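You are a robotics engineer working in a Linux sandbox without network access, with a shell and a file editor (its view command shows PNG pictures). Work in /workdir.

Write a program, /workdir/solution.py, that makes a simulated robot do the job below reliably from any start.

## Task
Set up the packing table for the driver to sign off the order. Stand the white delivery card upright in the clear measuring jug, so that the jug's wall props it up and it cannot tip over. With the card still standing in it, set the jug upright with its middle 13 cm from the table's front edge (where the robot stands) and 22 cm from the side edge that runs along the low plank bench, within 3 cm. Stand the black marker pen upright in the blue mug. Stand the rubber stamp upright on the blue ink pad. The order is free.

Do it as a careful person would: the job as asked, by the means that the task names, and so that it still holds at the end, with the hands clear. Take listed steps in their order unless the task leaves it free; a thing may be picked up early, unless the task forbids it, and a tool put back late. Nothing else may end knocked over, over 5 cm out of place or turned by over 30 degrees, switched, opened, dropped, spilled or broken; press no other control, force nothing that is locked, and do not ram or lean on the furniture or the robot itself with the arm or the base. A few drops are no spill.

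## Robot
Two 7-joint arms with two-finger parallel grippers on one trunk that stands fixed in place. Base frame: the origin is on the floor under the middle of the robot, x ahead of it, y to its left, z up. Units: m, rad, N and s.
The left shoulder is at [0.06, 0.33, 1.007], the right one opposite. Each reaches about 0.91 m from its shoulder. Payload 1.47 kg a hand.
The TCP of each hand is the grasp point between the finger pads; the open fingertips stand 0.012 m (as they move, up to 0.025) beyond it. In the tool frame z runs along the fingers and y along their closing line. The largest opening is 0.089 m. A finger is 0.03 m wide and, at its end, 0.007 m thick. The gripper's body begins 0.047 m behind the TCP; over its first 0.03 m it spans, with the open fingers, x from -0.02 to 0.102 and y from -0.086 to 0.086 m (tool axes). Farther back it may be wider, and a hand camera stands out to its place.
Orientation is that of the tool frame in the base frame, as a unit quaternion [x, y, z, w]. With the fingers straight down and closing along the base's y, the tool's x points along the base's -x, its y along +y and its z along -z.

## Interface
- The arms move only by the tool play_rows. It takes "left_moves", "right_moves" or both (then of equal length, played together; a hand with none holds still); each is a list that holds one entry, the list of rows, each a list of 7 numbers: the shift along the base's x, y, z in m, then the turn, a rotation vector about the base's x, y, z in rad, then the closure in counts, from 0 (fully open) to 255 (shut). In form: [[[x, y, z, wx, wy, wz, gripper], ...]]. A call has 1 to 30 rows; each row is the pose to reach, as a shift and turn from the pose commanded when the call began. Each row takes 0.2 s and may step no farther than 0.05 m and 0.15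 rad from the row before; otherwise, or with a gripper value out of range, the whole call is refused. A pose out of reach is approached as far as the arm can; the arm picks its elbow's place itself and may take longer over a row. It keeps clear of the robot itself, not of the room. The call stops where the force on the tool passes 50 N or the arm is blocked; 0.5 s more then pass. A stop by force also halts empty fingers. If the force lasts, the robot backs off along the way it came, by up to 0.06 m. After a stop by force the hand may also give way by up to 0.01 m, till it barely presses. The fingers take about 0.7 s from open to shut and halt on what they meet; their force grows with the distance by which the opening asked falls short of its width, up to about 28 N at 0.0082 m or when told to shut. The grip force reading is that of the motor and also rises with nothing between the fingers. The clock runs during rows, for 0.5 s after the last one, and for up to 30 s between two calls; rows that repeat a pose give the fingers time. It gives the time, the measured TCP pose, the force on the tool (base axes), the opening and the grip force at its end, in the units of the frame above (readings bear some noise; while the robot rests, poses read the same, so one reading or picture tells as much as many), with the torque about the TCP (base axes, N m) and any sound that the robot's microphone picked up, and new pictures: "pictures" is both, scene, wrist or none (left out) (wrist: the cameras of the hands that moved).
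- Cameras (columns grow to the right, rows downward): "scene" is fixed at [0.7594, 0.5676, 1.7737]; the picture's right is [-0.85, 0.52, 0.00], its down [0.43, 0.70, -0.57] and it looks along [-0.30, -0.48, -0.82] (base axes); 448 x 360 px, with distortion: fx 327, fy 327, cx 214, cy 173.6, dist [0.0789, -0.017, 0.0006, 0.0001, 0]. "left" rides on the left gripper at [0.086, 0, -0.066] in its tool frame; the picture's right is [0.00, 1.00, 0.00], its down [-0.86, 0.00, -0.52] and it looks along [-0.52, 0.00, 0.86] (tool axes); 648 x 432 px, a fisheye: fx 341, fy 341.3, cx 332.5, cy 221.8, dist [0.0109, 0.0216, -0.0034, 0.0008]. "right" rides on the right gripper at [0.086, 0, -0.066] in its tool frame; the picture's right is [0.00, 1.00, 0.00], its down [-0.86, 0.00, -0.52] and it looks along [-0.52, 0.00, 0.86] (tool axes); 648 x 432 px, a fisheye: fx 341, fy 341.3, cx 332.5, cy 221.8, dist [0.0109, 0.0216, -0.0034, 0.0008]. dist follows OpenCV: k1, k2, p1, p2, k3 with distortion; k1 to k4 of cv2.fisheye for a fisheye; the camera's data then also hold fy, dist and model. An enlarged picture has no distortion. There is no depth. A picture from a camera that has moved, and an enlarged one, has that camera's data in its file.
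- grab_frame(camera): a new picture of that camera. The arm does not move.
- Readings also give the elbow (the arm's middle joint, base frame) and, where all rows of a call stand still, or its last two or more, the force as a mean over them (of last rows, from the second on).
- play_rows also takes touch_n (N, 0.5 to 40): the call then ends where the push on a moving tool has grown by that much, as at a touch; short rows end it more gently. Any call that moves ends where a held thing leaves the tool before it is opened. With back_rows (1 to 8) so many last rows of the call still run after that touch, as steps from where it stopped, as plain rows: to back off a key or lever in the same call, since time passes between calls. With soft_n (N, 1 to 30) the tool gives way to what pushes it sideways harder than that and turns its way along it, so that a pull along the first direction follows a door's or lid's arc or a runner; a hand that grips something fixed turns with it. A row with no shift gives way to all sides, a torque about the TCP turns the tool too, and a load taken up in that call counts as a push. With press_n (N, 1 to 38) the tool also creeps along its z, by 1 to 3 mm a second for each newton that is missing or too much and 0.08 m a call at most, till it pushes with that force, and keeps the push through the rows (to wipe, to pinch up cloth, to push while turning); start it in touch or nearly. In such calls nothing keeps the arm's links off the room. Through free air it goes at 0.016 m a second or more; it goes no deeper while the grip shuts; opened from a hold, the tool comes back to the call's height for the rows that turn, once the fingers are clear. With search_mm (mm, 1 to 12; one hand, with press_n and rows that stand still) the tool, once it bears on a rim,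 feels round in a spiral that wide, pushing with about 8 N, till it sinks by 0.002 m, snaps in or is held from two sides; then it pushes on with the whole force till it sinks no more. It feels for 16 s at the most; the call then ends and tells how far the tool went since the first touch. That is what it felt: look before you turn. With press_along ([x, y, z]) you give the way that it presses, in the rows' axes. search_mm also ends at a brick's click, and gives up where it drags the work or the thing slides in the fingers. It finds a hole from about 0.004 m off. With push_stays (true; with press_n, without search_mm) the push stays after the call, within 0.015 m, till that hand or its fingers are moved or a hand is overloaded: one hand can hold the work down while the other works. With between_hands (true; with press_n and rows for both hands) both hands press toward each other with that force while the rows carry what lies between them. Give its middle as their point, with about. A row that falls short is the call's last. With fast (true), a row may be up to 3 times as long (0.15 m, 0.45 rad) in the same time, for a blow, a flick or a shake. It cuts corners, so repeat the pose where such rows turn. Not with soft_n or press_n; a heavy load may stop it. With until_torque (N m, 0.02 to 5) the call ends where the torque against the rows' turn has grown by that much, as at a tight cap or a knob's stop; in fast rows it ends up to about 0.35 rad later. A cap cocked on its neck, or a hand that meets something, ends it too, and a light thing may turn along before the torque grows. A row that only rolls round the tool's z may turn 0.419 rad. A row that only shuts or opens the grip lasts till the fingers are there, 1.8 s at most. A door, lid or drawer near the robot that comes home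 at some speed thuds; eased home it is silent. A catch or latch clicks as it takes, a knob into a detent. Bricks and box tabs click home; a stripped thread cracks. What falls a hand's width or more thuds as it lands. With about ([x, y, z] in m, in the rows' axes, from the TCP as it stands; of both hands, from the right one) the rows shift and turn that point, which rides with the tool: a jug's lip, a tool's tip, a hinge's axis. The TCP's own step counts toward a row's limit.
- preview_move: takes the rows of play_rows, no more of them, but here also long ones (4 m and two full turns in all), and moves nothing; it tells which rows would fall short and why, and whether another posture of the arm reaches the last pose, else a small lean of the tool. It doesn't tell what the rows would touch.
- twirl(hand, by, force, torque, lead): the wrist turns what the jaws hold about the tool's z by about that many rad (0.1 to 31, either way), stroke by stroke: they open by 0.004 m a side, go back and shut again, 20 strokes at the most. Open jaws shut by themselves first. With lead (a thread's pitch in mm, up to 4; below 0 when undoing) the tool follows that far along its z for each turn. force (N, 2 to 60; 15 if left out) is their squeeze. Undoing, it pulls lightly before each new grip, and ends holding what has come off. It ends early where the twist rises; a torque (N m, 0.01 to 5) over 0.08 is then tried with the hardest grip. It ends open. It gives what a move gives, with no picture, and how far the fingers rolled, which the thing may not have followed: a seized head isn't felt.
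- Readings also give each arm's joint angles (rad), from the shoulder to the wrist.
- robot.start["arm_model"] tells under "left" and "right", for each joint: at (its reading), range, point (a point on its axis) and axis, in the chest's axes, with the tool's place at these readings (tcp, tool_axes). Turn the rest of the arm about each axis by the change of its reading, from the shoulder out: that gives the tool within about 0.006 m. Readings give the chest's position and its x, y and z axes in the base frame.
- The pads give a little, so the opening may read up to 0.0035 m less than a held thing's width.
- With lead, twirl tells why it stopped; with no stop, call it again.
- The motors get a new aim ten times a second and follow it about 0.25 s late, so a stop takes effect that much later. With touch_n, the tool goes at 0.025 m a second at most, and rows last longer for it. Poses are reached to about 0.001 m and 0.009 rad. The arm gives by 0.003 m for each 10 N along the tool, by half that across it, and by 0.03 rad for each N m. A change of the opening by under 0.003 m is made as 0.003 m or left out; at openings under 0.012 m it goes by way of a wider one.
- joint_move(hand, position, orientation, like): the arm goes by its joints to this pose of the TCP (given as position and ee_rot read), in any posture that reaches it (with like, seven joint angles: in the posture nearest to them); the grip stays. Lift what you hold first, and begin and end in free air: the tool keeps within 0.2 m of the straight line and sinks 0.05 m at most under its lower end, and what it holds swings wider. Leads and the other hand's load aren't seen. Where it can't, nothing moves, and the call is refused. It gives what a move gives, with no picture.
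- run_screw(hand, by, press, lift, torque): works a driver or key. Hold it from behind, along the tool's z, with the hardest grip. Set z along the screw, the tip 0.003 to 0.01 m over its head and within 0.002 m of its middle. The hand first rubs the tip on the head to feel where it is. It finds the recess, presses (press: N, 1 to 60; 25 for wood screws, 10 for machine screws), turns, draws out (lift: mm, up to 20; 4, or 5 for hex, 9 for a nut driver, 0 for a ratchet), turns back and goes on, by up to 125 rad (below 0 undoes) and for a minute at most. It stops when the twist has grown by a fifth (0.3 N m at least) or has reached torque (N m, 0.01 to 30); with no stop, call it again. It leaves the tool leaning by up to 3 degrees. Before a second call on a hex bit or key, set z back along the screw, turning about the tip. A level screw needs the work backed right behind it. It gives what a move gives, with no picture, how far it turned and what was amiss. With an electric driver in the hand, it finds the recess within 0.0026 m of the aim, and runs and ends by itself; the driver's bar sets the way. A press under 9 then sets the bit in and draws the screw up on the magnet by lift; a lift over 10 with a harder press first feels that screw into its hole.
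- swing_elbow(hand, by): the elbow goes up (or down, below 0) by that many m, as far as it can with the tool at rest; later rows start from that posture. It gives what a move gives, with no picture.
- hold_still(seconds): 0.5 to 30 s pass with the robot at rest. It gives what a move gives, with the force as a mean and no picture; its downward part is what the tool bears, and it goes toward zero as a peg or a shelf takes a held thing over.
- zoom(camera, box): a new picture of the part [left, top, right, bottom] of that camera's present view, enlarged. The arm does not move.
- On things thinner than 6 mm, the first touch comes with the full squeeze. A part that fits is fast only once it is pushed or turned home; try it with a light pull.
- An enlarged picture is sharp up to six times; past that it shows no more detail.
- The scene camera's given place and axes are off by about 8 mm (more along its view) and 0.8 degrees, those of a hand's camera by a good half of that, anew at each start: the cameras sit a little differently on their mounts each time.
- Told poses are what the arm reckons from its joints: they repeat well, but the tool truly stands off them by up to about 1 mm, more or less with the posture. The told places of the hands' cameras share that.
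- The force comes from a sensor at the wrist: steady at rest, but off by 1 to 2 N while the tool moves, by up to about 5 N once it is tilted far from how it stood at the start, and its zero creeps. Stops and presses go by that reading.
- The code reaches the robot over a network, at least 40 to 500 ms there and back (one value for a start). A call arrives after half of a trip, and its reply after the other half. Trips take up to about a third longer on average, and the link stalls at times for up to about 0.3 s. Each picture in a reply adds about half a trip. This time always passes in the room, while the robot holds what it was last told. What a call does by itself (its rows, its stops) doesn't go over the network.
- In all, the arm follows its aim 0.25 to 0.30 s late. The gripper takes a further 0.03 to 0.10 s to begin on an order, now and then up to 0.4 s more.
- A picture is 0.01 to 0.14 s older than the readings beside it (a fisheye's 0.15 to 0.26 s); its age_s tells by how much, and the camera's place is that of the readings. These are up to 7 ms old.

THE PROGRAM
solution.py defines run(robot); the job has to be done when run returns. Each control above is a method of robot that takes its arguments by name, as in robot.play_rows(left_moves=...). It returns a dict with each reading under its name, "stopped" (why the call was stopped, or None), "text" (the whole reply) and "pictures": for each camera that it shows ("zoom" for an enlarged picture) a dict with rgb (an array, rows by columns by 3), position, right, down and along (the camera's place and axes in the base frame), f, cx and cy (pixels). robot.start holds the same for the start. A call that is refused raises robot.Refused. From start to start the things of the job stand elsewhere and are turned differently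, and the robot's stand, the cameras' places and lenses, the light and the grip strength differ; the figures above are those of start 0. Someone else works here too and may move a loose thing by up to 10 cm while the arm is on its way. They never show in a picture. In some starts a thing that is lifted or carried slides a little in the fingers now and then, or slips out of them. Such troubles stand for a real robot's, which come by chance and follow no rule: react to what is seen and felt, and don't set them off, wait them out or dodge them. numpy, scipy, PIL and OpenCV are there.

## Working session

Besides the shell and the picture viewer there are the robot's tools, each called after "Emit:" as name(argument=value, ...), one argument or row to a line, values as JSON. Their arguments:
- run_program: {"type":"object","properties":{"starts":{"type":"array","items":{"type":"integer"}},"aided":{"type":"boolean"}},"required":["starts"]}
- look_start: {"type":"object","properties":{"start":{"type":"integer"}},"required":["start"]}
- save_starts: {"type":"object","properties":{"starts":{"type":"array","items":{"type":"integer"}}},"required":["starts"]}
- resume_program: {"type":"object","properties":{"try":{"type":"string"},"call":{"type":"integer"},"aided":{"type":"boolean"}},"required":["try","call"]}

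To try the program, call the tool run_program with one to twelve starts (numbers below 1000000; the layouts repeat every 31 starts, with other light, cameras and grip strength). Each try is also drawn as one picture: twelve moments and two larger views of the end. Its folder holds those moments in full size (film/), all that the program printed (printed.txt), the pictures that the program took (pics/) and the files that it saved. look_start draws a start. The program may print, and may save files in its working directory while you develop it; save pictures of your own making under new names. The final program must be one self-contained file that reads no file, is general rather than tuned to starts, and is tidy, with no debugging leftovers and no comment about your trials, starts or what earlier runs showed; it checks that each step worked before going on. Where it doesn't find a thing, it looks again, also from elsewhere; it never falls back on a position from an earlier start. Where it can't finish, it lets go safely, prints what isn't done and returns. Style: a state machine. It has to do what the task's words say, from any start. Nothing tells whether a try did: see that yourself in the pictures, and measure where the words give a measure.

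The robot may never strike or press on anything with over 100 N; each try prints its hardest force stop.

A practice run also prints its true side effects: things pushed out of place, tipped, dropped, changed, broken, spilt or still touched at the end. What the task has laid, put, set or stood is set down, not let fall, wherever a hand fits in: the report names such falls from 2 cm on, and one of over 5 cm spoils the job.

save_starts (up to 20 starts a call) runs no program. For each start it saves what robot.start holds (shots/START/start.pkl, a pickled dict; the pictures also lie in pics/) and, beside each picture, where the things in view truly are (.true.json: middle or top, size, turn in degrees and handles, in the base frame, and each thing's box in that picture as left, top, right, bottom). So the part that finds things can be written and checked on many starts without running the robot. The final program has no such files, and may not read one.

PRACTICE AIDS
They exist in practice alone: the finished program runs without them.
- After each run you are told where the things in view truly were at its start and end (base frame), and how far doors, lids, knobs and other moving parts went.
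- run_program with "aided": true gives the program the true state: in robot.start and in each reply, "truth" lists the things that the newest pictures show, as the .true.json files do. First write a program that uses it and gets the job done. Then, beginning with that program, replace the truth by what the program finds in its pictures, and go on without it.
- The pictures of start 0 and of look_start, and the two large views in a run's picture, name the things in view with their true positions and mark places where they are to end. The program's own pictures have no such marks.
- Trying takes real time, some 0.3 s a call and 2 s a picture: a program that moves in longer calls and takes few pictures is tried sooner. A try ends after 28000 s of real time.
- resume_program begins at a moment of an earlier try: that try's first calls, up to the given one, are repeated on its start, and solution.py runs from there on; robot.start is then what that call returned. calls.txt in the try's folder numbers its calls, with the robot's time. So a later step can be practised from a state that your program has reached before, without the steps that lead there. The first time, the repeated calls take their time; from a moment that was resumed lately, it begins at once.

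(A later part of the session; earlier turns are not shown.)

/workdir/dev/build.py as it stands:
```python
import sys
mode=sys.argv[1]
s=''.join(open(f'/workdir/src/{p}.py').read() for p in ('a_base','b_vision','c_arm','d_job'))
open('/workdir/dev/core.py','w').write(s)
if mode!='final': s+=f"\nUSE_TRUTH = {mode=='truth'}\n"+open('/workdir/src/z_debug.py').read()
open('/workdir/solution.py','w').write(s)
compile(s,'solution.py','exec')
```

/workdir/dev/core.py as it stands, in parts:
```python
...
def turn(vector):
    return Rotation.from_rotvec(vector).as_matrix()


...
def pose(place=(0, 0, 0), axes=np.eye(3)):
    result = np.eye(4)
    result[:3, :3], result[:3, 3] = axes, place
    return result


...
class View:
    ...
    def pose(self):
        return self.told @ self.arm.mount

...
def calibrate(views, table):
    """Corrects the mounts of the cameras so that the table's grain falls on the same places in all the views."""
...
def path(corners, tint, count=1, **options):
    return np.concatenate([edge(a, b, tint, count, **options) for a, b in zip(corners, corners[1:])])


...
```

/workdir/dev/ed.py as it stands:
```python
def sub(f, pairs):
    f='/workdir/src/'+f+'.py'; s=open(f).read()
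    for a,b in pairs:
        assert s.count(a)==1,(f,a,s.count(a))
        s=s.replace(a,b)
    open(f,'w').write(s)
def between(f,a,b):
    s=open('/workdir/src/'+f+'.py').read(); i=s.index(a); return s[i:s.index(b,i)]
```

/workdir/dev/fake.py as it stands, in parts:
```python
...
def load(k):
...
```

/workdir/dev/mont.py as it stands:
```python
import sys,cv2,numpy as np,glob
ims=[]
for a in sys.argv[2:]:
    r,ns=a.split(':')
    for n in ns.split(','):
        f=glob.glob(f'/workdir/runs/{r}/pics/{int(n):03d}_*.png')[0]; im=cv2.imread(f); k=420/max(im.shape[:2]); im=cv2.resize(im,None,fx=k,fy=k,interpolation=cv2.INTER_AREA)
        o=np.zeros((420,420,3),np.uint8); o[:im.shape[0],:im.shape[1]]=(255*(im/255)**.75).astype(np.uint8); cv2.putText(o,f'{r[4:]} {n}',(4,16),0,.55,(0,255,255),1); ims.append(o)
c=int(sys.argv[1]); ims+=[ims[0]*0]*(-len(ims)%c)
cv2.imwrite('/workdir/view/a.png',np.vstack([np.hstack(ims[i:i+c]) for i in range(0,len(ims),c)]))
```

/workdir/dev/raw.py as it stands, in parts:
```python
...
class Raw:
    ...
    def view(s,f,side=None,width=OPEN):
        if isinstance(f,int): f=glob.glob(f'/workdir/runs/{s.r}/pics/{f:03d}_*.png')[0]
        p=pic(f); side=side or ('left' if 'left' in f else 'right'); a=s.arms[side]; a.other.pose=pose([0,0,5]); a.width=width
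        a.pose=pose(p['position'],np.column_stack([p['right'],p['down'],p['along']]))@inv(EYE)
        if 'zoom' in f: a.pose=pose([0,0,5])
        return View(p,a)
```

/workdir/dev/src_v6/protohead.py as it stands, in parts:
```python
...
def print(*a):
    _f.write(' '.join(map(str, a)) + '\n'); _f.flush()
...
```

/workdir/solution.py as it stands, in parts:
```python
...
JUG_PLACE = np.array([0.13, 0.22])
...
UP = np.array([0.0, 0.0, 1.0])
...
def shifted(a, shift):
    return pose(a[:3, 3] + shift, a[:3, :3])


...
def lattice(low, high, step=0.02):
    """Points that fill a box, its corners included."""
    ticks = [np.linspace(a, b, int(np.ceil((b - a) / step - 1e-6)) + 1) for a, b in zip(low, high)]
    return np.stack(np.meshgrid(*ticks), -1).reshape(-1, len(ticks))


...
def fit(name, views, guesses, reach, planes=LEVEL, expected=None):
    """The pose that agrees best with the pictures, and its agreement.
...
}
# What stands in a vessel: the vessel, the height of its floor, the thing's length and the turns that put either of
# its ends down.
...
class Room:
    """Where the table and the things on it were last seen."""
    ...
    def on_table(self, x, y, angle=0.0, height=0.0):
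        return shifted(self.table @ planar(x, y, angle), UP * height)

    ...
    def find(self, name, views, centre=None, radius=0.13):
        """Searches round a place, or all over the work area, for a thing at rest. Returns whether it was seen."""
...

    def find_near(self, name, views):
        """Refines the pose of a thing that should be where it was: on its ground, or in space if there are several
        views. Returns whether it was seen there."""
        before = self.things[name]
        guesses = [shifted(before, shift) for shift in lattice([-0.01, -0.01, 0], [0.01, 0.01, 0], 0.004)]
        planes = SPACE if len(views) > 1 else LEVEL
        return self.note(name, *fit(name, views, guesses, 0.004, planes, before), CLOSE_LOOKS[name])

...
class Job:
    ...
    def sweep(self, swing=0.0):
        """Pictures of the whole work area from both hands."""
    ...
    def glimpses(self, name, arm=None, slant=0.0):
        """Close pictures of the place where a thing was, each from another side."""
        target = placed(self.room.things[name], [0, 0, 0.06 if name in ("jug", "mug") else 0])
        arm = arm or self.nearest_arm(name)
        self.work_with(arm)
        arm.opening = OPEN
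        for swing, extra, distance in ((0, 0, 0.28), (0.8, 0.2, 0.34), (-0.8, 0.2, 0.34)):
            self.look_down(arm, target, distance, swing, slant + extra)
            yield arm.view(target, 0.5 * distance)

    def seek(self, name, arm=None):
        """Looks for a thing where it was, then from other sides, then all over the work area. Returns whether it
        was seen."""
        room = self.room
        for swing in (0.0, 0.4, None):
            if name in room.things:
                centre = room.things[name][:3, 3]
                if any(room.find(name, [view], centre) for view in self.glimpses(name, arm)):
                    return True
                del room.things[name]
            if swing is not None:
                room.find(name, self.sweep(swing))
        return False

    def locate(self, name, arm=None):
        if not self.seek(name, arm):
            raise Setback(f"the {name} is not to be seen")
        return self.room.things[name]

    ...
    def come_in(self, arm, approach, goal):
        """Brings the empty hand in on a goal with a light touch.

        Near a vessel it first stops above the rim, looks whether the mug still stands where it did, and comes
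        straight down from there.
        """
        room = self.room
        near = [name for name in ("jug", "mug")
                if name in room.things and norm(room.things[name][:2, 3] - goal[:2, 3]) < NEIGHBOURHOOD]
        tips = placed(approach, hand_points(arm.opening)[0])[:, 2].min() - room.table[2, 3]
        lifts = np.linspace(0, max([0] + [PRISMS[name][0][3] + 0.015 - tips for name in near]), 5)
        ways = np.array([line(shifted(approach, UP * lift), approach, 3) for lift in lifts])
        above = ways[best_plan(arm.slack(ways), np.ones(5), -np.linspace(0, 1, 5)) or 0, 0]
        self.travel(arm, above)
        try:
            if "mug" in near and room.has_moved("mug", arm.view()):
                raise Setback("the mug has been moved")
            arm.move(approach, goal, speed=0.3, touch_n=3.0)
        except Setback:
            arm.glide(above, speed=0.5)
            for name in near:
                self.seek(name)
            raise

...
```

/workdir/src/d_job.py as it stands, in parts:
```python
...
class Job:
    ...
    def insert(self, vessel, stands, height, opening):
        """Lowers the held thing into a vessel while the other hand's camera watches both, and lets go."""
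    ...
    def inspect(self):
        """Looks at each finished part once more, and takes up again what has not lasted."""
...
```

```bash
cd /workdir && export OMP_NUM_THREADS=1; cat > /tmp/t20.py <<'EOF'
import sys; sys.path.insert(0,'/workdir/dev')
from raw import *
np.set_printoptions(precision=1,suppress=True,linewidth=150)
for r in sys.argv[1:]:
    R=Raw(r)
    for a in R.arms.values(): a.mount=np.eye(4)
    V=[R.view(x) for x in R.files[:8]]; o=[]
    for i in range(5):
        calibrate(V,R.table); o.append(str(np.array([1e3*R.arms[k].mount[2,3] for k in('left','right')])))
    print(r,' '.join(o),flush=True)
EOF
python3 /tmp/t20.py 046_start180 046_start176 034_start166 > /tmp/o1.txt 2>&1 & python3 /tmp/t20.py 034_start168 046_start171 030_start134 > /tmp/o2.txt 2>&1; wait; cat /tmp/o1.txt /tmp/o2.txt; python3 dev/mont.py 3 046_start180:6,7,8,2,3,1; ls runs/046_start180/pics | grep png | head -10
```

```text
046_start180 [-15.1   1.2] [-15.1   1.1] [-15.1   1.1] [-15.1   1.1] [-15.1   1.1]
046_start176 [12.5  6.8] [12.5  6.9] [12.5  6.8] [12.5  6.9] [12.6  6.9]
034_start166 [1.9 1.6] [2.1 1.5] [2.1 1.5] [2.1 1.5] [2.1 1.5]
034_start168 [  0.7 -14.4] [  0.7 -14.6] [  0.7 -14.6] [  0.7 -14.6] [  0.7 -14.6]
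046_start171 [ 3.7 -9.8] [ 3.6 -9.9] [ 3.6 -9.8] [ 3.6 -9.9] [ 3.6 -9.9]
030_start134 [-6.5 10. ] [-6.5 10.2] [-6.5 10.2] [-6.5 10.2] [-6.5 10.2]
000_left.png
000_right.png
000_scene.png
007_right.png
010_right.png
012_right.png
016_left.png
019_left.png
021_left.png
025_zoom.pngTraceback (most recent call last):
  File "/workdir/dev/mont.py", line 6, in <module>
    f=glob.glob(f'/workdir/runs/{r}/pics/{int(n):03d}_*.png')[0]; im=cv2.imread(f); k=420/max(im.shape[:2]); im=cv2.resize(im,None,fx=k,fy=k,interpolation=cv2.INTER_AREA)
      ~~~~~~~~~~~~~~~~~~~~~~~~~~~~~~~~~~~~~~~~~~~~~~~~~~~~~~~^^^
IndexError: list index out of range
```

```bash
cd /workdir && export OMP_NUM_THREADS=1; cat > /tmp/t21.py <<'EOF'
import sys; sys.path.insert(0,'/workdir/dev')
from raw import *
import inspect
np.set_printoptions(precision=1,suppress=True,linewidth=170)
src=inspect.getsource(C.calibrate)+"    return matches, on_top, grains, masks\n"; exec(src,C.__dict__)
for r in sys.argv[1:]:
    R=Raw(r); V=[R.view(x) for x in R.files[:8]]; M,on,G,K=C.calibrate(V,R.table); o=[]
    for a,b in M:
        e=1e3*norm(on(*a)-on(*b),axis=1)
        if len(e): o.append('%d%s-%d%s:%d/%d'%(V.index(a[0]),a[0].arm.side[0],V.index(b[0]),b[0].arm.side[0],(e<1).sum(),len(e)))
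    print(r,' '.join(o))
    if r.endswith('180'): cv2.imwrite('/workdir/view/a.png',cv2.resize(np.hstack([g*k for g,k in zip(G,K)]),None,fx=.6,fy=.6,interpolation=cv2.INTER_AREA))
EOF
python3 /tmp/t21.py 046_start180 046_start176 046_start179 034_start168
```

```text
046_start180 0l-1r:20/59 0l-2r:79/103 0l-3r:39/58 0l-4r:6/41 0l-5l:15/41 0l-6l:15/46 0l-7l:10/40 1r-2r:70/91 1r-3r:49/80 1r-4r:34/58 1r-5l:20/44 1r-6l:4/35 1r-7l:11/25 2r-3r:135/135 2r-4r:46/57 2r-5l:20/23 2r-6l:1/34 2r-7l:0/2 3r-4r:41/64 3r-5l:22/38 3r-6l:3/39 3r-7l:1/3 4r-5l:45/87 4r-6l:9/50 4r-7l:9/10 5l-6l:34/78 5l-7l:57/70 6l-7l:50/106
046_start176 0l-1r:17/54 0l-2r:55/84 0l-3r:31/51 0l-4r:17/41 0l-5l:24/55 0l-6l:29/60 0l-7l:37/85 1r-2r:45/65 1r-3r:31/54 1r-4r:24/35 1r-5l:15/27 1r-6l:8/21 1r-7l:11/30 2r-3r:113/124 2r-4r:35/50 2r-5l:7/11 2r-6l:15/20 2r-7l:7/10 3r-4r:37/63 3r-5l:37/44 3r-6l:29/39 3r-7l:12/23 4r-5l:38/57 4r-6l:21/41 4r-7l:12/25 5l-6l:47/67 5l-7l:25/55 6l-7l:57/102
046_start179 0l-1r:19/59 0l-2r:63/94 0l-3r:34/62 0l-4r:26/55 0l-5l:19/48 0l-6l:27/55 0l-7l:28/54 1r-2r:83/102 1r-3r:85/101 1r-4r:45/63 1r-5l:8/28 1r-6l:12/26 1r-7l:8/29 2r-3r:133/135 2r-4r:58/62 2r-5l:17/18 2r-6l:30/32 2r-7l:8/18 3r-4r:62/70 3r-5l:35/49 3r-6l:46/51 3r-7l:24/34 4r-5l:61/88 4r-6l:44/57 4r-7l:25/32 5l-6l:78/85 5l-7l:64/86 6l-7l:77/99
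034_start168 0l-1r:50/107 0l-2r:60/88 0l-3r:59/82 0l-4r:64/86 0l-5l:55/78 0l-6l:58/87 0l-7l:58/92 1r-2r:21/60 1r-3r:59/81 1r-4r:51/80 1r-5l:43/81 1r-6l:38/68 1r-7l:35/77 2r-3r:83/116 2r-4r:54/66 2r-5l:9/12 2r-6l:1/3 2r-7l:0/2 3r-4r:114/121 3r-5l:68/85 3r-6l:80/89 3r-7l:43/61 4r-5l:81/98 4r-6l:85/101 4r-7l:48/67 5l-6l:75/103 5l-7l:42/71 6l-7l:106/118
```

View /workdir/view/a.png

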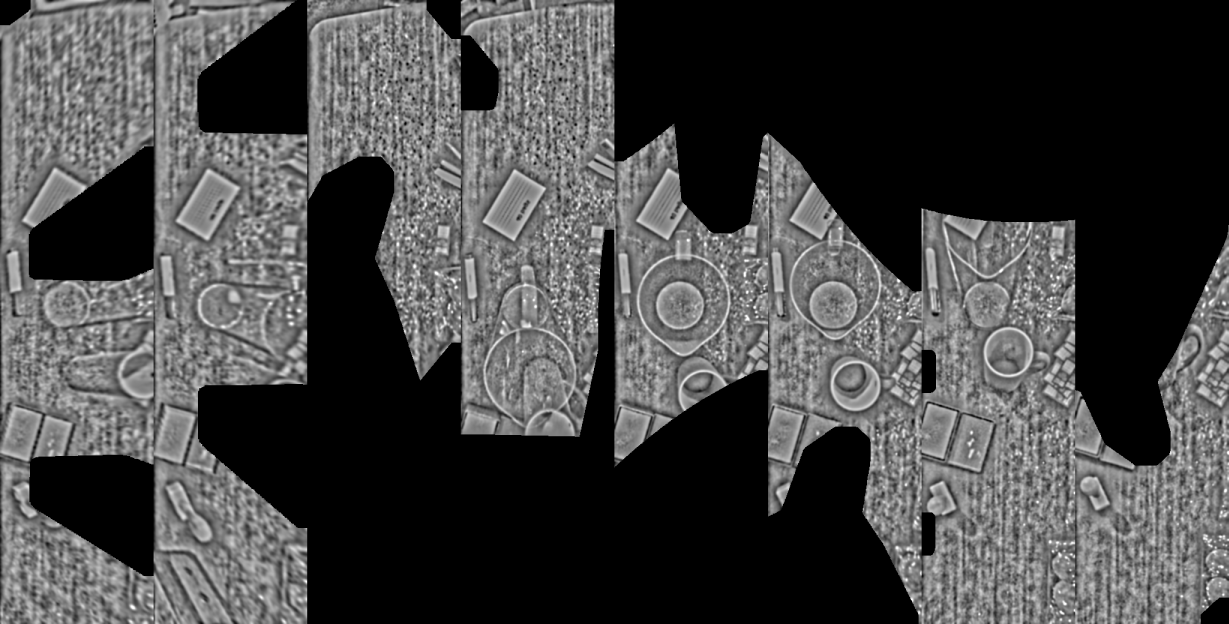

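```bash
cd /workdir && export OMP_NUM_THREADS=1; cat > /tmp/t22.py <<'EOF'
import sys; sys.path.insert(0,'/workdir/dev')
from raw import *
import inspect
np.set_printoptions(precision=1,suppress=True,linewidth=170)
src=inspect.getsource(C.calibrate)+"    return matches, on_top\n"; exec(src,C.__dict__)
def show(m): return '%s mm %s deg'%(1e3*m[:3,3],np.degrees(Rotation.from_matrix(m[:3,:3]).as_rotvec()))
for r in sys.argv[1:]:
    R=Raw(r); V=[R.view(x) for x in R.files[:8]]
    print(r,[json.load(open(f[:-4]+'.json')).get('age_s') for f in R.files[:8]])
    for drop in (None,0,5,6,7):
        W=[v for i,v in enumerate(V) if i!=drop]
        for a in R.arms.values(): a.mount=np.eye(4)
        C.calibrate(W,R.table); M,on=C.calibrate(W,R.table)
        e=np.concatenate([1e3*norm(on(*a)-on(*b),axis=1) for a,b in M if 'left' in (a[0].arm.side,b[0].arm.side)])
        print(' drop',drop,show(R.arms['left'].mount),'inliers %.2f'%(e<1).mean(),flush=True)
    M,on=C.calibrate(V,R.table); M=[m for m in M if len(m[0][1])]
    def mis(x):
        for arm,p in zip(R.arms.values(),x.reshape(2,7)): arm.mount=pose(.004*p[:3],turn(.007*p[3:6])); arm.k=np.array([1+.005*p[6]]*2+[1])
        return np.concatenate([.7*x]+[(on(a[0],a[1]*a[0].arm.k)-on(b[0],b[1]*b[0].arm.k)).ravel()/.0007 for a,b in M])
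    x=least_squares(mis,least_squares(mis,np.zeros(14),loss='soft_l1').x,loss='cauchy').x; e=norm(mis(x)[14:].reshape(-1,2),axis=1)*.7
    print(' with focal',show(R.arms['left'].mount),'scale %%',.5*x[[6,13]],'inliers %.2f'%(e<1).mean())
EOF
python3 /tmp/t22.py 046_start180 > /tmp/o1.txt 2>&1 & python3 /tmp/t22.py 046_start176 > /tmp/o2.txt 2>&1; wait; cat /tmp/o1.txt /tmp/o2.txt; sed -n 12,22p runs/046_start180/calls.txt | tr '\n' ';'
```

```text
046_start180 [0.197, 0.242, 0.237, 0.246, 0.242, 0.181, 0.19, 0.209]
 drop None [  3.9  -2.5 -15.1] mm [-0.2 -0.4 -0.6] deg inliers 0.46
 drop 0 [  4.   -1.4 -15.5] mm [-0.1 -0.3 -0.5] deg inliers 0.54
 drop 5 [  4.8  -3.1 -15.7] mm [-0.3 -0.4 -0.6] deg inliers 0.45
 drop 6 [  3.4  -3.2 -15.1] mm [-0.3 -0.3 -0.7] deg inliers 0.57
 drop 7 [  2.8  -2.1 -16.5] mm [-0.2 -0.3 -0.6] deg inliers 0.57
 with focal [  4.4  -3.2 -17.6] mm [-0.3 -0.4 -0.6] deg scale %% [-0.6 -0.2] inliers 0.57
046_start176 [0.201, 0.207, 0.212, 0.185, 0.182, 0.219, 0.212, 0.221]
 drop None [ 4.1  1.9 12.6] mm [-0.   0.   0.3] deg inliers 0.54
 drop 0 [ 4.4  1.9 12.1] mm [-0.1 -0.1  0.2] deg inliers 0.71
 drop 5 [ 3.8  1.7 12.6] mm [-0.   0.   0.3] deg inliers 0.50
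 drop 6 [ 4.1  2.3 12.6] mm [0.  0.  0.3] deg inliers 0.52
 drop 7 [ 4.4  2.1 13. ] mm [ 0.  -0.   0.3] deg inliers 0.58
 with focal [ 4.1  1.8 12.7] mm [-0.   0.   0.3] deg scale %% [0.  0.1] inliers 0.59
12 33.9 s grab_frame;13 37.2 s play_rows;14 37.6 s grab_frame;15 41.0 s play_rows;16 41.3 s grab_frame;17 62.3 s play_rows;18 66.3 s play_rows;19 66.6 s zoom;20 69.5 s play_rows;21 72.5 s play_rows;22 74.5 s play_rows;
```

```bash
cd /workdir && export OMP_NUM_THREADS=1; python3 - <<'EOF'
import sys; sys.path.insert(0,'/workdir/dev')
from ed import *
sub('d_job',[('''    def find_near(self''','''    def find_from_above(self, name, view):
        """Searches a close picture round the place where a thing was. Returns whether it was seen.

        The jug's thin rim fits only if the camera's depth is right to a few millimetres. Where it shows clearly at
        another height than its own, the camera's mount is corrected by that much.
        """
        before = self.things[name]
        if self.find(name, [view], before[:3, 3]):
            return True
        if name != "jug":
            return False
        guesses = [shifted(before, shift) for shift in lattice([-0.015, -0.015, -0.009], [0.015, 0.015, 0.009], 0.003)]
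        found, score = fit(name, [view], guesses, 0.002)
        if score < 0.62:
            return False
        view.arm.mount = view.arm.mount @ pose(UP * (found[2, 3] - self.table[2, 3]))
        return self.find(name, [view], before[:3, 3])

    def find_near(self'''),
(between('d_job','    def seek(self','    def locate('),'''    def seek(self, name, arm=None):
        """Looks for a thing where it was, then from other sides, then all over the work area. Returns whether it
        was seen. A vessel that was not seen remains an obstacle where it last stood."""
        room = self.room
        last = {name: room.things[name]} if name in VESSELS and name in room.things else {}
        for swing in (0.0, 0.4, None):
            if name in room.things:
                if any(room.find_from_above(name, view) for view in self.glimpses(name, arm)):
                    return True
                del room.things[name]
            if swing is not None:
                room.find(name, self.sweep(swing))
        room.things.update(last)
        return False

'''),
('''0.06 if name in ("jug", "mug") else 0''','''0.06 if name in VESSELS else 0'''),
('''        near = [name for name in ("jug", "mug")
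''','''        near = [name for name in VESSELS
'''),
('''# What stands in a vessel:''','''VESSELS = "jug", "mug"
# What stands in a vessel:''')])
EOF
python3 dev/build.py final; cat > /tmp/t23.py <<'EOF'
import sys; sys.path.insert(0,'/workdir/dev')
from raw import *
R=Raw('046_start180'); room=Room(); room.table=R.table; J=R.W['jug']; M=R.arms['left'].mount.copy()
for n in (89,91,93,112,116,135,137,370,372,374):
    R.arms['left'].mount=M; room.things={'jug':J}; t=time.time(); ok=room.find_from_above('jug',R.view(n,'left'))
    print(n,ok,'mount z %.0f'%(1e3*R.arms['left'].mount[2,3]),(1e3*(room.things['jug']-J)[:3,3]).round(),'%.1fs'%(time.time()-t))
# views without a jug at the presumed place must leave the mount alone
bad=0; k=0
for r in ('046_start170','046_start174','046_start177','046_start181'):
    R=Raw(r); room.table=R.table; J=R.W['jug']
    for f in R.files[8:]:
        if 'zoom' not in f: continue
        d=json.load(open(f[:-4]+'.json')); a=np.array(d['along']); p=np.array(d['position']); c=p+a*(.82-p[2])/a[2]
        G=room.on_table(*JUG_PLACE)[:2,3]
        if a[2]>-.85 or min(norm(c[:2]-J[:2,3]),norm(c[:2]-G))<.2: continue
        side='left' if c[1]>0 else 'right'; M=R.arms[side].mount; room.things={'jug':pose(c,J[:3,:3])}
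        ok=room.find_from_above('jug',R.view(f,side)); k+=1; bad+=R.arms[side].mount is not M; R.arms[side].mount=M
print('no-jug views',k,'mount changed',bad)
EOF
sed -i '2a import time' /tmp/t23.py; python3 /tmp/t23.py > /tmp/o1.txt 2>&1 & python3 dev/fake.py 0 0 3 13 25 > /tmp/o2.txt 2>&1; wait; cat /tmp/o1.txt /tmp/o2.txt; awk 'length>120{print FNR" too long"}' solution.py
```

```text
89 True mount z -9 [-1.  1.  0.] 0.6s
91 True mount z -9 [-1.  1.  0.] 0.6s
93 True mount z -9 [0. 2. 0.] 0.7s
112 True mount z -9 [-1.  2.  0.] 0.5s
116 True mount z -9 [0. 1. 0.] 0.5s
135 True mount z -9 [-1.  1.  0.] 0.5s
137 True mount z -9 [-1.  1.  0.] 0.8s
370 True mount z -9 [6. 5. 0.] 0.5s
372 True mount z -9 [6. 5. 0.] 0.5s
374 True mount z -9 [7. 6. 0.] 0.7s
no-jug views 55 mount changed 0
3 4  | 
13 4 pick_pen(0.13,0.006) come_in(0.13,1.000) | 
25 4  | 
```

```bash
cd /workdir && python3 dev/build.py final && cp solution.py dev/final_v7.py && rm -rf dev/src_v7 && cp -r src dev/src_v7 && diff dev/final_v6.py solution.py | grep -c '^[<>]'
```

```text
30
```

Emit:
run_program(
  starts=[180,182,183,184,185,186,187,188,189,190,191,192],
)

```text
start 180: the program ran to its end; ended at 712 s after 257 calls; force stops 0; side effects: none; picture: runs/047_start180/film.png
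truly, at the start (base frame, m): delivery card middle [0.661, -0.174, 0.821], turned -59.0 degrees; measuring jug middle [0.686, 0.021, 0.892], turned -90.0 degrees; packing table front top [0.685, 0.15, 0.82], turned -90.0 degrees; marker pen middle [0.576, -0.007, 0.829], turned 85.0 degrees; mug middle [0.738, 0.18, 0.867], turned 0.0 degrees; rubber stamp middle [0.599, 0.433, 0.859], turned -115.0 degrees; ink pad top [0.584, 0.299, 0.834], turned -74.0 degrees
truly, at the end (base frame, m): delivery card middle [0.689, -0.398, 0.886], turned 104.0 degrees; measuring jug middle [0.679, -0.388, 0.892], turned -106.0 degrees; packing table front top [0.685, 0.15, 0.82], turned -90.0 degrees; marker pen middle [0.735, 0.165, 0.894], turned -28.0 degrees; mug middle [0.738, 0.18, 0.867], turned 0.0 degrees; rubber stamp middle [0.581, 0.303, 0.873], turned -72.0 degrees; ink pad top [0.584, 0.299, 0.834], turned -74.0 degrees; ink pad middle [0.619, 0.309, 0.828], turned -74.0 degrees
truly, parts that move: green stapler cover turns from 4 (shut) to 125 (open) degrees: 4.5 at the start, 4.5 to 4.5 on the way, 4.5 at the end; green stapler magazine turns from 14 (shut) to 0 (open) degrees: 14 at the start, 14 to 14 on the way, 14 at the end; black stapler magazine turns from 14 (shut) to 0 (open) degrees: 14 at the start, 14 to 14 on the way, 14 at the end; staple drawer slides from 0 (shut) to 300 (open) mm: 0 at the start, 0 to 0 on the way, 0 at the end; black stapler cover turns from 4 (shut) to 125 (open) degrees: 4.5 at the start, 4.5 to 4.5 on the way, 4.5 at the end; label drawer slides from 0 (shut) to 300 (open) mm: 0 at the start, 0 to 0 on the way, 0 at the end
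STAND_CARD: the card slipped out of the fingers
STAND_CARD: the card slipped out of the fingers
PICK_PEN: the pen slipped out of the fingers

start 182: the program ran to its end; ended at 421 s after 163 calls; force stops 0; side effects: none; picture: runs/047_start182/film.png
truly, at the start (base frame, m): delivery card middle [0.635, -0.217, 0.821], turned -148.0 degrees; measuring jug middle [0.684, 0.049, 0.892], turned -90.0 degrees; packing table front top [0.685, 0.2, 0.82], turned -90.0 degrees; marker pen middle [0.565, 0.061, 0.829], turned 95.0 degrees; mug middle [0.718, 0.218, 0.867], turned -9.0 degrees; rubber stamp middle [0.687, 0.33, 0.859], turned -170.0 degrees; ink pad top [0.638, 0.493, 0.834], turned 43.0 degrees
truly, at the end (base frame, m): delivery card middle [0.692, -0.346, 0.885], turned -66.0 degrees; measuring jug middle [0.68, -0.34, 0.892], turned -105.0 degrees; packing table front top [0.685, 0.2, 0.82], turned -90.0 degrees; marker pen middle [0.712, 0.205, 0.894], turned -51.0 degrees; mug middle [0.718, 0.218, 0.867], turned -9.0 degrees; rubber stamp middle [0.64, 0.491, 0.873], turned -139.0 degrees; ink pad top [0.638, 0.493, 0.834], turned 43.0 degrees; ink pad middle [0.613, 0.52, 0.828], turned 43.0 degrees
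truly, parts that move: green stapler cover turns from 4 (shut) to 125 (open) degrees: 4.5 at the start, 4.5 to 4.5 on the way, 4.5 at the end; green stapler magazine turns from 14 (shut) to 0 (open) degrees: 14 at the start, 14 to 14 on the way, 14 at the end; black stapler magazine turns from 14 (shut) to 0 (open) degrees: 14 at the start, 14 to 14 on the way, 14 at the end; staple drawer slides from 0 (shut) to 300 (open) mm: 0 at the start, 0 to 0 on the way, 0 at the end; black stapler cover turns from 4 (shut) to 125 (open) degrees: 4.5 at the start, 4.5 to 4.5 on the way, 4.5 at the end; label drawer slides from 0 (shut) to 300 (open) mm: 0 at the start, 0 to 0 on the way, 0 at the end

start 183: the program ran to its end; ended at 423 s after 159 calls; force stops 0; side effects: none; picture: runs/047_start183/film.png
truly, at the start (base frame, m): delivery card middle [0.533, -0.269, 0.821], turned 23.0 degrees; measuring jug middle [0.596, -0.049, 0.892], turned -90.0 degrees; packing table front top [0.585, 0.1, 0.82], turned -90.0 degrees; marker pen middle [0.481, 0.08, 0.829], turned -119.0 degrees; mug middle [0.636, 0.128, 0.867], turned -173.0 degrees; rubber stamp middle [0.479, 0.238, 0.859], turned 128.0 degrees; ink pad top [0.614, 0.323, 0.834], turned -58.0 degrees
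truly, at the end (base frame, m): delivery card middle [0.59, -0.446, 0.885], turned 117.0 degrees; measuring jug middle [0.579, -0.44, 0.892], turned -91.0 degrees; packing table front top [0.585, 0.1, 0.82], turned -90.0 degrees; marker pen middle [0.662, 0.111, 0.894], turned -62.0 degrees; mug middle [0.636, 0.128, 0.867], turned -173.0 degrees; rubber stamp middle [0.614, 0.316, 0.873], turned 125.0 degrees; ink pad top [0.614, 0.323, 0.834], turned -58.0 degrees
truly, parts that move: green stapler cover turns from 4 (shut) to 125 (open) degrees: 4.5 at the start, 4.5 to 4.5 on the way, 4.5 at the end; green stapler magazine turns from 14 (shut) to 0 (open) degrees: 14 at the start, 14 to 14 on the way, 14 at the end; black stapler magazine turns from 14 (shut) to 0 (open) degrees: 14 at the start, 14 to 14 on the way, 14 at the end; staple drawer slides from 0 (shut) to 300 (open) mm: 0 at the start, 0 to 0 on the way, 0 at the end; black stapler cover turns from 4 (shut) to 125 (open) degrees: 4.5 at the start, 4.5 to 4.5 on the way, 4.5 at the end; label drawer slides from 0 (shut) to 300 (open) mm: 0 at the start, 0 to 0 on the way, 0 at the end

start 184: the program ran to its end; ended at 412 s after 165 calls; force stops 0; side effects: none; picture: runs/047_start184/film.png
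truly, at the start (base frame, m): delivery card middle [0.59, -0.167, 0.821], turned -163.0 degrees; measuring jug middle [0.607, 0.015, 0.892], turned -90.0 degrees; packing table front top [0.635, 0.2, 0.82], turned -90.0 degrees; marker pen middle [0.52, 0.184, 0.829], turned -79.0 degrees; mug middle [0.701, 0.25, 0.867], turned -82.0 degrees; rubber stamp middle [0.72, 0.361, 0.859], turned 16.0 degrees; ink pad top [0.576, 0.408, 0.834], turned 8.0 degrees
truly, at the end (base frame, m): delivery card middle [0.642, -0.341, 0.885], turned -59.0 degrees; measuring jug middle [0.629, -0.335, 0.892], turned -91.0 degrees; packing table front top [0.635, 0.2, 0.82], turned -90.0 degrees; marker pen middle [0.71, 0.251, 0.894], turned -45.0 degrees; mug middle [0.701, 0.25, 0.867], turned -82.0 degrees; rubber stamp middle [0.578, 0.409, 0.873], turned 6.0 degrees; ink pad top [0.576, 0.408, 0.834], turned 8.0 degrees; ink pad middle [0.571, 0.444, 0.828], turned 8.0 degrees
truly, parts that move: green stapler cover turns from 4 (shut) to 125 (open) degrees: 4.5 at the start, 4.5 to 4.5 on the way, 4.5 at the end; green stapler magazine turns from 14 (shut) to 0 (open) degrees: 14 at the start, 14 to 14 on the way, 14 at the end; black stapler magazine turns from 14 (shut) to 0 (open) degrees: 14 at the start, 14 to 14 on the way, 14 at the end; staple drawer slides from 0 (shut) to 300 (open) mm: 0 at the start, 0 to 0 on the way, 0 at the end; black stapler cover turns from 4 (shut) to 125 (open) degrees: 4.5 at the start, 4.5 to 4.5 on the way, 4.5 at the end; label drawer slides from 0 (shut) to 300 (open) mm: 0 at the start, 0 to 0 on the way, 0 at the end

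start 185: the program ran to its end; ended at 422 s after 163 calls; force stops 0; side effects: none; picture: runs/047_start185/film.png
truly, at the start (base frame, m): delivery card middle [0.596, -0.28, 0.821], turned -125.0 degrees; measuring jug middle [0.649, -0.032, 0.892], turned -90.0 degrees; packing table front top [0.635, 0.15, 0.82], turned -90.0 degrees; marker pen middle [0.518, -0.098, 0.829], turned 91.0 degrees; mug middle [0.637, 0.157, 0.867], turned 103.0 degrees; rubber stamp middle [0.595, 0.318, 0.859], turned -46.0 degrees; ink pad top [0.609, 0.493, 0.834], turned 42.0 degrees
truly, at the end (base frame, m): delivery card middle [0.642, -0.395, 0.885], turned -63.0 degrees; measuring jug middle [0.631, -0.387, 0.892], turned -91.0 degrees; packing table front top [0.635, 0.15, 0.82], turned -90.0 degrees; marker pen middle [0.65, 0.122, 0.894], turned -57.0 degrees; mug middle [0.637, 0.157, 0.867], turned 103.0 degrees; rubber stamp middle [0.609, 0.491, 0.873], turned 41.0 degrees; ink pad top [0.609, 0.493, 0.834], turned 42.0 degrees; ink pad middle [0.585, 0.52, 0.828], turned 42.0 degrees
truly, parts that move: green stapler cover turns from 4 (shut) to 125 (open) degrees: 4.5 at the start, 4.5 to 4.5 on the way, 4.5 at the end; green stapler magazine turns from 14 (shut) to 0 (open) degrees: 14 at the start, 14 to 14 on the way, 14 at the end; black stapler magazine turns from 14 (shut) to 0 (open) degrees: 14 at the start, 14 to 14 on the way, 14 at the end; staple drawer slides from 0 (shut) to 300 (open) mm: 0 at the start, 0 to 0 on the way, 0 at the end; black stapler cover turns from 4 (shut) to 125 (open) degrees: 4.5 at the start, 4.5 to 4.5 on the way, 4.5 at the end; label drawer slides from 0 (shut) to 300 (open) mm: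 0 at the start, 0 to 0 on the way, 0 at the end

start 186: the program ran to its end; ended at 464 s after 171 calls; force stops 0; side effects: none; picture: runs/047_start186/film.png
truly, at the start (base frame, m): delivery card middle [0.561, -0.269, 0.821], turned -22.0 degrees; measuring jug middle [0.577, -0.121, 0.892], turned -90.0 degrees; packing table front top [0.585, 0.15, 0.82], turned -90.0 degrees; marker pen middle [0.5, 0.1, 0.829], turned -90.0 degrees; mug middle [0.613, 0.236, 0.867], turned 177.0 degrees; rubber stamp middle [0.494, 0.211, 0.859], turned 151.0 degrees; ink pad top [0.619, 0.429, 0.834], turned -171.0 degrees
truly, at the end (base frame, m): delivery card middle [0.589, -0.399, 0.886], turned 113.0 degrees; measuring jug middle [0.578, -0.39, 0.892], turned -90.0 degrees; packing table front top [0.585, 0.15, 0.82], turned -90.0 degrees; marker pen middle [0.642, 0.217, 0.894], turned -41.0 degrees; mug middle [0.613, 0.236, 0.867], turned 177.0 degrees; rubber stamp middle [0.619, 0.429, 0.873], turned -171.0 degrees; ink pad top [0.619, 0.429, 0.834], turned -171.0 degrees; ink pad middle [0.624, 0.393, 0.828], turned -171.0 degrees
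truly, parts that move: green stapler cover turns from 4 (shut) to 125 (open) degrees: 4.5 at the start, 4.5 to 4.5 on the way, 4.5 at the end; green stapler magazine turns from 14 (shut) to 0 (open) degrees: 14 at the start, 14 to 14 on the way, 14 at the end; black stapler magazine turns from 14 (shut) to 0 (open) degrees: 14 at the start, 14 to 14 on the way, 14 at the end; staple drawer slides from 0 (shut) to 300 (open) mm: 0 at the start, 0 to 0 on the way, 0 at the end; black stapler cover turns from 4 (shut) to 125 (open) degrees: 4.5 at the start, 4.5 to 4.5 on the way, 4.5 at the end
SLIDE_CARD: the card is no longer where it was
PICK_PEN: the pen slipped out of the fingers

start 187: the program ran to its end; ended at 423 s after 150 calls; force stops 0; side effects: none; picture: runs/047_start187/film.png
truly, at the start (base frame, m): delivery card middle [0.632, -0.208, 0.821], turned -3.0 degrees; measuring jug middle [0.65, -0.015, 0.892], turned -90.0 degrees; packing table front top [0.635, 0.15, 0.82], turned -90.0 degrees; marker pen middle [0.544, 0.061, 0.829], turned -97.0 degrees; mug middle [0.648, 0.206, 0.867], turned -147.0 degrees; rubber stamp middle [0.65, 0.357, 0.859], turned 136.0 degrees; ink pad top [0.66, 0.551, 0.834], turned 136.0 degrees
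truly, at the end (base frame, m): delivery card middle [0.641, -0.395, 0.885], turned 118.0 degrees; measuring jug middle [0.629, -0.387, 0.892], turned -90.0 degrees; packing table front top [0.635, 0.15, 0.82], turned -90.0 degrees; marker pen middle [0.674, 0.199, 0.894], turned -51.0 degrees; mug middle [0.648, 0.206, 0.867], turned -147.0 degrees; rubber stamp middle [0.658, 0.549, 0.873], turned 133.0 degrees; ink pad top [0.66, 0.551, 0.834], turned 136.0 degrees
truly, parts that move: green stapler cover turns from 4 (shut) to 125 (open) degrees: 4.5 at the start, 4.5 to 4.5 on the way, 4.5 at the end; green stapler magazine turns from 14 (shut) to 0 (open) degrees: 14 at the start, 14 to 14 on the way, 14 at the end; black stapler magazine turns from 14 (shut) to 0 (open) degrees: 14 at the start, 14 to 14 on the way, 14 at the end; staple drawer slides from 0 (shut) to 300 (open) mm: 0 at the start, 0 to 0 on the way, 0 at the end; black stapler cover turns from 4 (shut) to 125 (open) degrees: 4.5 at the start, 4.5 to 4.5 on the way, 4.5 at the end

start 188: the program ran to its end; ended at 413 s after 162 calls; force stops 0; side effects: none; picture: runs/047_start188/film.png
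truly, at the start (base frame, m): delivery card middle [0.596, -0.225, 0.821], turned -104.0 degrees; measuring jug middle [0.62, -0.037, 0.892], turned -90.0 degrees; packing table front top [0.635, 0.2, 0.82], turned -90.0 degrees; marker pen middle [0.548, 0.227, 0.829], turned -108.0 degrees; mug middle [0.656, 0.229, 0.867], turned -74.0 degrees; rubber stamp middle [0.552, 0.555, 0.859], turned 53.0 degrees; ink pad top [0.69, 0.425, 0.834], turned -24.0 degrees
truly, at the end (base frame, m): delivery card middle [0.641, -0.344, 0.885], turned -62.0 degrees; measuring jug middle [0.629, -0.337, 0.892], turned -90.0 degrees; packing table front top [0.635, 0.2, 0.82], turned -90.0 degrees; marker pen middle [0.663, 0.23, 0.894], turned -46.0 degrees; mug middle [0.656, 0.229, 0.867], turned -74.0 degrees; rubber stamp middle [0.691, 0.423, 0.873], turned -21.0 degrees; ink pad top [0.69, 0.425, 0.834], turned -24.0 degrees
truly, parts that move: green stapler cover turns from 4 (shut) to 125 (open) degrees: 4.5 at the start, 4.5 to 4.5 on the way, 4.5 at the end; green stapler magazine turns from 14 (shut) to 0 (open) degrees: 14 at the start, 14 to 14 on the way, 14 at the end; black stapler magazine turns from 14 (shut) to 0 (open) degrees: 14 at the start, 14 to 14 on the way, 14 at the end; staple drawer slides from 0 (shut) to 300 (open) mm: 0 at the start, 0 to 0 on the way, 0 at the end; black stapler cover turns from 4 (shut) to 125 (open) degrees: 4.5 at the start, 4.5 to 4.5 on the way, 4.5 at the end

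start 189: the program ran to its end; ended at 485 s after 176 calls; force stops 0; side effects: none; picture: runs/047_start189/film.png
truly, at the start (base frame, m): delivery card middle [0.656, -0.33, 0.821], turned -88.0 degrees; measuring jug middle [0.708, -0.098, 0.892], turned -90.0 degrees; packing table front top [0.685, 0.1, 0.82], turned -90.0 degrees; marker pen middle [0.703, 0.063, 0.829], turned 5.0 degrees; mug middle [0.722, 0.162, 0.867], turned -27.0 degrees; rubber stamp middle [0.643, 0.278, 0.859], turned -149.0 degrees; ink pad top [0.683, 0.41, 0.834], turned -77.0 degrees
truly, at the end (base frame, m): delivery card middle [0.685, -0.446, 0.885], turned 96.0 degrees; measuring jug middle [0.679, -0.436, 0.892], turned -105.0 degrees; packing table front top [0.685, 0.1, 0.82], turned -90.0 degrees; marker pen middle [0.724, 0.161, 0.893], turned 161.0 degrees; mug middle [0.722, 0.162, 0.867], turned -27.0 degrees; rubber stamp middle [0.679, 0.412, 0.873], turned -76.0 degrees; ink pad top [0.683, 0.41, 0.834], turned -77.0 degrees
truly, parts that move: green stapler magazine turns from 14 (shut) to 0 (open) degrees: 14 at the start, 14 to 14 on the way, 14 at the end; green stapler cover turns from 4 (shut) to 125 (open) degrees: 4.5 at the start, 4.5 to 4.5 on the way, 4.5 at the end; black stapler magazine turns from 14 (shut) to 0 (open) degrees: 14 at the start, 14 to 14 on the way, 14 at the end; staple drawer slides from 0 (shut) to 300 (open) mm: 0 at the start, 0 to 0 on the way, 0 at the end; black stapler cover turns from 4 (shut) to 125 (open) degrees: 4.5 at the start, 4.5 to 4.5 on the way, 4.5 at the end
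SURVEY: the table's edges are not where they seemed to be

start 190: the program ran to its end; ended at 456 s after 167 calls; force stops 0; side effects: none; picture: runs/047_start190/film.png
truly, at the start (base frame, m): delivery card middle [0.588, -0.277, 0.821], turned 120.0 degrees; measuring jug middle [0.609, 0.02, 0.892], turned -90.0 degrees; packing table front top [0.585, 0.2, 0.82], turned -90.0 degrees; marker pen middle [0.483, 0.194, 0.829], turned 114.0 degrees; mug middle [0.604, 0.197, 0.867], turned -140.0 degrees; rubber stamp middle [0.489, 0.374, 0.859], turned -91.0 degrees; ink pad top [0.59, 0.404, 0.834], turned -34.0 degrees
truly, at the end (base frame, m): delivery card middle [0.592, -0.34, 0.885], turned -57.0 degrees; measuring jug middle [0.579, -0.335, 0.892], turned -90.0 degrees; packing table front top [0.585, 0.2, 0.82], turned -90.0 degrees; marker pen middle [0.629, 0.192, 0.894], turned -55.0 degrees; mug middle [0.604, 0.197, 0.867], turned -140.0 degrees; rubber stamp middle [0.587, 0.407, 0.873], turned -36.0 degrees; ink pad top [0.59, 0.404, 0.834], turned -34.0 degrees; ink pad middle [0.61, 0.434, 0.828], turned -34.0 degrees
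truly, parts that move: green stapler cover turns from 4 (shut) to 125 (open) degrees: 4.5 at the start, 4.5 to 4.5 on the way, 4.5 at the end; green stapler magazine turns from 14 (shut) to 0 (open) degrees: 14 at the start, 14 to 14 on the way, 14 at the end; black stapler magazine turns from 14 (shut) to 0 (open) degrees: 14 at the start, 14 to 14 on the way, 14 at the end; staple drawer slides from 0 (shut) to 300 (open) mm: 0 at the start, 0 to 0 on the way, 0 at the end; black stapler cover turns from 4 (shut) to 125 (open) degrees: 4.5 at the start, 4.5 to 4.5 on the way, 4.5 at the end; label drawer slides from 0 (shut) to 300 (open) mm: 0 at the start, 0 to 0 on the way, 0 at the end

start 191: the program ran to its end; ended at 413 s after 162 calls; force stops 0; side effects: none; picture: runs/047_start191/film.png
truly, at the start (base frame, m): delivery card middle [0.537, -0.306, 0.821], turned -134.0 degrees; measuring jug middle [0.592, -0.04, 0.892], turned -90.0 degrees; packing table front top [0.585, 0.1, 0.82], turned -90.0 degrees; marker pen middle [0.49, 0.09, 0.829], turned -74.0 degrees; mug middle [0.598, 0.116, 0.867], turned -11.0 degrees; rubber stamp middle [0.535, 0.414, 0.859], turned 19.0 degrees; ink pad top [0.602, 0.267, 0.834], turned 90.0 degrees
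truly, at the end (base frame, m): delivery card middle [0.593, -0.446, 0.886], turned -60.0 degrees; measuring jug middle [0.58, -0.439, 0.892], turned -90.0 degrees; packing table front top [0.585, 0.1, 0.82], turned -90.0 degrees; marker pen middle [0.581, 0.116, 0.895], turned 12.0 degrees; mug middle [0.598, 0.116, 0.867], turned -11.0 degrees; rubber stamp middle [0.602, 0.267, 0.873], turned 94.0 degrees; ink pad top [0.602, 0.267, 0.834], turned 90.0 degrees; ink pad middle [0.566, 0.267, 0.828], turned 90.0 degrees
truly, parts that move: green stapler cover turns from 4 (shut) to 125 (open) degrees: 4.5 at the start, 4.5 to 4.5 on the way, 4.5 at the end; green stapler magazine turns from 14 (shut) to 0 (open) degrees: 14 at the start, 14 to 14 on the way, 14 at the end; black stapler magazine turns from 14 (shut) to 0 (open) degrees: 14 at the start, 14 to 14 on the way, 14 at the end; staple drawer slides from 0 (shut) to 300 (open) mm: 0 at the start, 0 to 0 on the way, 0 at the end; black stapler cover turns from 4 (shut) to 125 (open) degrees: 4.5 at the start, 4.5 to 4.5 on the way, 4.5 at the end

start 192: the program ran to its end; ended at 404 s after 161 calls; force stops 0; side effects: none; picture: runs/047_start192/film.png
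truly, at the start (base frame, m): delivery card middle [0.654, -0.277, 0.821], turned 34.0 degrees; measuring jug middle [0.701, -0.054, 0.892], turned -90.0 degrees; packing table front top [0.685, 0.15, 0.82], turned -90.0 degrees; marker pen middle [0.579, 0.004, 0.829], turned -110.0 degrees; mug middle [0.716, 0.137, 0.867], turned 5.0 degrees; rubber stamp middle [0.664, 0.31, 0.859], turned -35.0 degrees; ink pad top [0.679, 0.455, 0.834], turned 56.0 degrees
truly, at the end (base frame, m): delivery card middle [0.684, -0.398, 0.885], turned 97.0 degrees; measuring jug middle [0.677, -0.388, 0.892], turned -106.0 degrees; packing table front top [0.685, 0.15, 0.82], turned -90.0 degrees; marker pen middle [0.706, 0.117, 0.894], turned -56.0 degrees; mug middle [0.716, 0.137, 0.867], turned 5.0 degrees; rubber stamp middle [0.679, 0.455, 0.873], turned -123.0 degrees; ink pad top [0.679, 0.455, 0.834], turned 56.0 degrees
truly, parts that move: green stapler cover turns from 4 (shut) to 125 (open) degrees: 4.5 at the start, 4.5 to 4.5 on the way, 4.5 at the end; green stapler magazine turns from 14 (shut) to 0 (open) degrees: 14 at the start, 14 to 14 on the way, 14 at the end; black stapler magazine turns from 14 (shut) to 0 (open) degrees: 14 at the start, 14 to 14 on the way, 14 at the end; staple drawer slides from 0 (shut) to 300 (open) mm: 0 at the start, 0 to 0 on the way, 0 at the end; black stapler cover turns from 4 (shut) to 125 (open) degrees: 4.5 at the start, 4.5 to 4.5 on the way, 4.5 at the end
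```

```bash
cd /workdir && cmp solution.py dev/final_v7.py && cmp solution.py runs/047_start192/solution.py && echo "solution.py is the tried version"; python3 - <<'EOF'
import numpy as np, cv2
# start: table, jug, card, mug(x,y,yaw), pen, pad, stamp
R={180:((.685,.15),(.679,-.388),(.689,-.398,.886),(.738,.18,0),(.735,.165),(.584,.299),(.581,.303)),
182:((.685,.2),(.68,-.34),(.692,-.346,.885),(.718,.218,-9),(.712,.205),(.638,.493),(.64,.491)),
183:((.585,.1),(.579,-.44),(.59,-.446,.885),(.636,.128,-173),(.662,.111),(.614,.323),(.614,.316)),
184:((.635,.2),(.629,-.335),(.642,-.341,.885),(.701,.25,-82),(.71,.251),(.576,.408),(.578,.409)),
185:((.635,.15),(.631,-.387),(.642,-.395,.885),(.637,.157,103),(.65,.122),(.609,.493),(.609,.491)),
186:((.585,.15),(.578,-.39),(.589,-.399,.886),(.613,.236,177),(.642,.217),(.619,.429),(.619,.429)),
187:((.635,.15),(.629,-.387),(.641,-.395,.885),(.648,.206,-147),(.674,.199),(.66,.551),(.658,.549)),
188:((.635,.2),(.629,-.337),(.641,-.344,.885),(.656,.229,-74),(.663,.23),(.69,.425),(.691,.423)),
189:((.685,.1),(.679,-.436),(.685,-.446,.885),(.722,.162,-27),(.724,.161),(.683,.41),(.679,.412)),
190:((.585,.2),(.579,-.335),(.592,-.34,.885),(.604,.197,-140),(.629,.192),(.59,.404),(.587,.407)),
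191:((.585,.1),(.58,-.439),(.593,-.446,.886),(.598,.116,-11),(.581,.116),(.602,.267),(.602,.267)),
192:((.685,.15),(.677,-.388),(.684,-.398,.885),(.716,.137,5),(.706,.117),(.679,.455),(.679,.455))}
d=lambda a,b:round(1e3*np.hypot(a[0]-b[0],a[1]-b[1]))
ims=[]
for k,(t,j,c,m,p,pad,s) in R.items():
    a=np.radians(m[2]); ax=(m[0]-.019*np.cos(a),m[1]-.019*np.sin(a))
    print(k,'jug-goal',d(j,(t[0]-.005,t[1]-.53)),'card-jug',d(c,j),'card z',c[2],'pen-mug axis',d(p,ax),'stamp-pad',d(s,pad),'mm')
    im=cv2.imread(f'/workdir/runs/047_start{k}/film.png')[600:1000,70:570]; im=cv2.resize(im,(400,320),interpolation=cv2.INTER_AREA)
    cv2.putText(im,str(k),(4,18),0,.6,(0,255,255),2); ims.append(im)
cv2.imwrite('/workdir/view/a.png',np.vstack([np.hstack(ims[i:i+4]) for i in (0,4,8)]))
EOF
```

```text
solution.py is the tried version
180 jug-goal 8 card-jug 14 card z 0.886 pen-mug axis 22 stamp-pad 5 mm
182 jug-goal 10 card-jug 13 card z 0.885 pen-mug axis 20 stamp-pad 3 mm
183 jug-goal 10 card-jug 13 card z 0.885 pen-mug axis 21 stamp-pad 7 mm
184 jug-goal 5 card-jug 14 card z 0.885 pen-mug axis 21 stamp-pad 2 mm
185 jug-goal 7 card-jug 14 card z 0.885 pen-mug axis 19 stamp-pad 2 mm
186 jug-goal 10 card-jug 14 card z 0.886 pen-mug axis 21 stamp-pad 0 mm
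187 jug-goal 7 card-jug 14 card z 0.885 pen-mug axis 20 stamp-pad 3 mm
188 jug-goal 7 card-jug 14 card z 0.885 pen-mug axis 21 stamp-pad 2 mm
189 jug-goal 6 card-jug 12 card z 0.885 pen-mug axis 21 stamp-pad 4 mm
190 jug-goal 5 card-jug 14 card z 0.885 pen-mug axis 20 stamp-pad 4 mm
191 jug-goal 9 card-jug 15 card z 0.886 pen-mug axis 4 stamp-pad 0 mm
192 jug-goal 9 card-jug 12 card z 0.885 pen-mug axis 20 stamp-pad 0 mm
```

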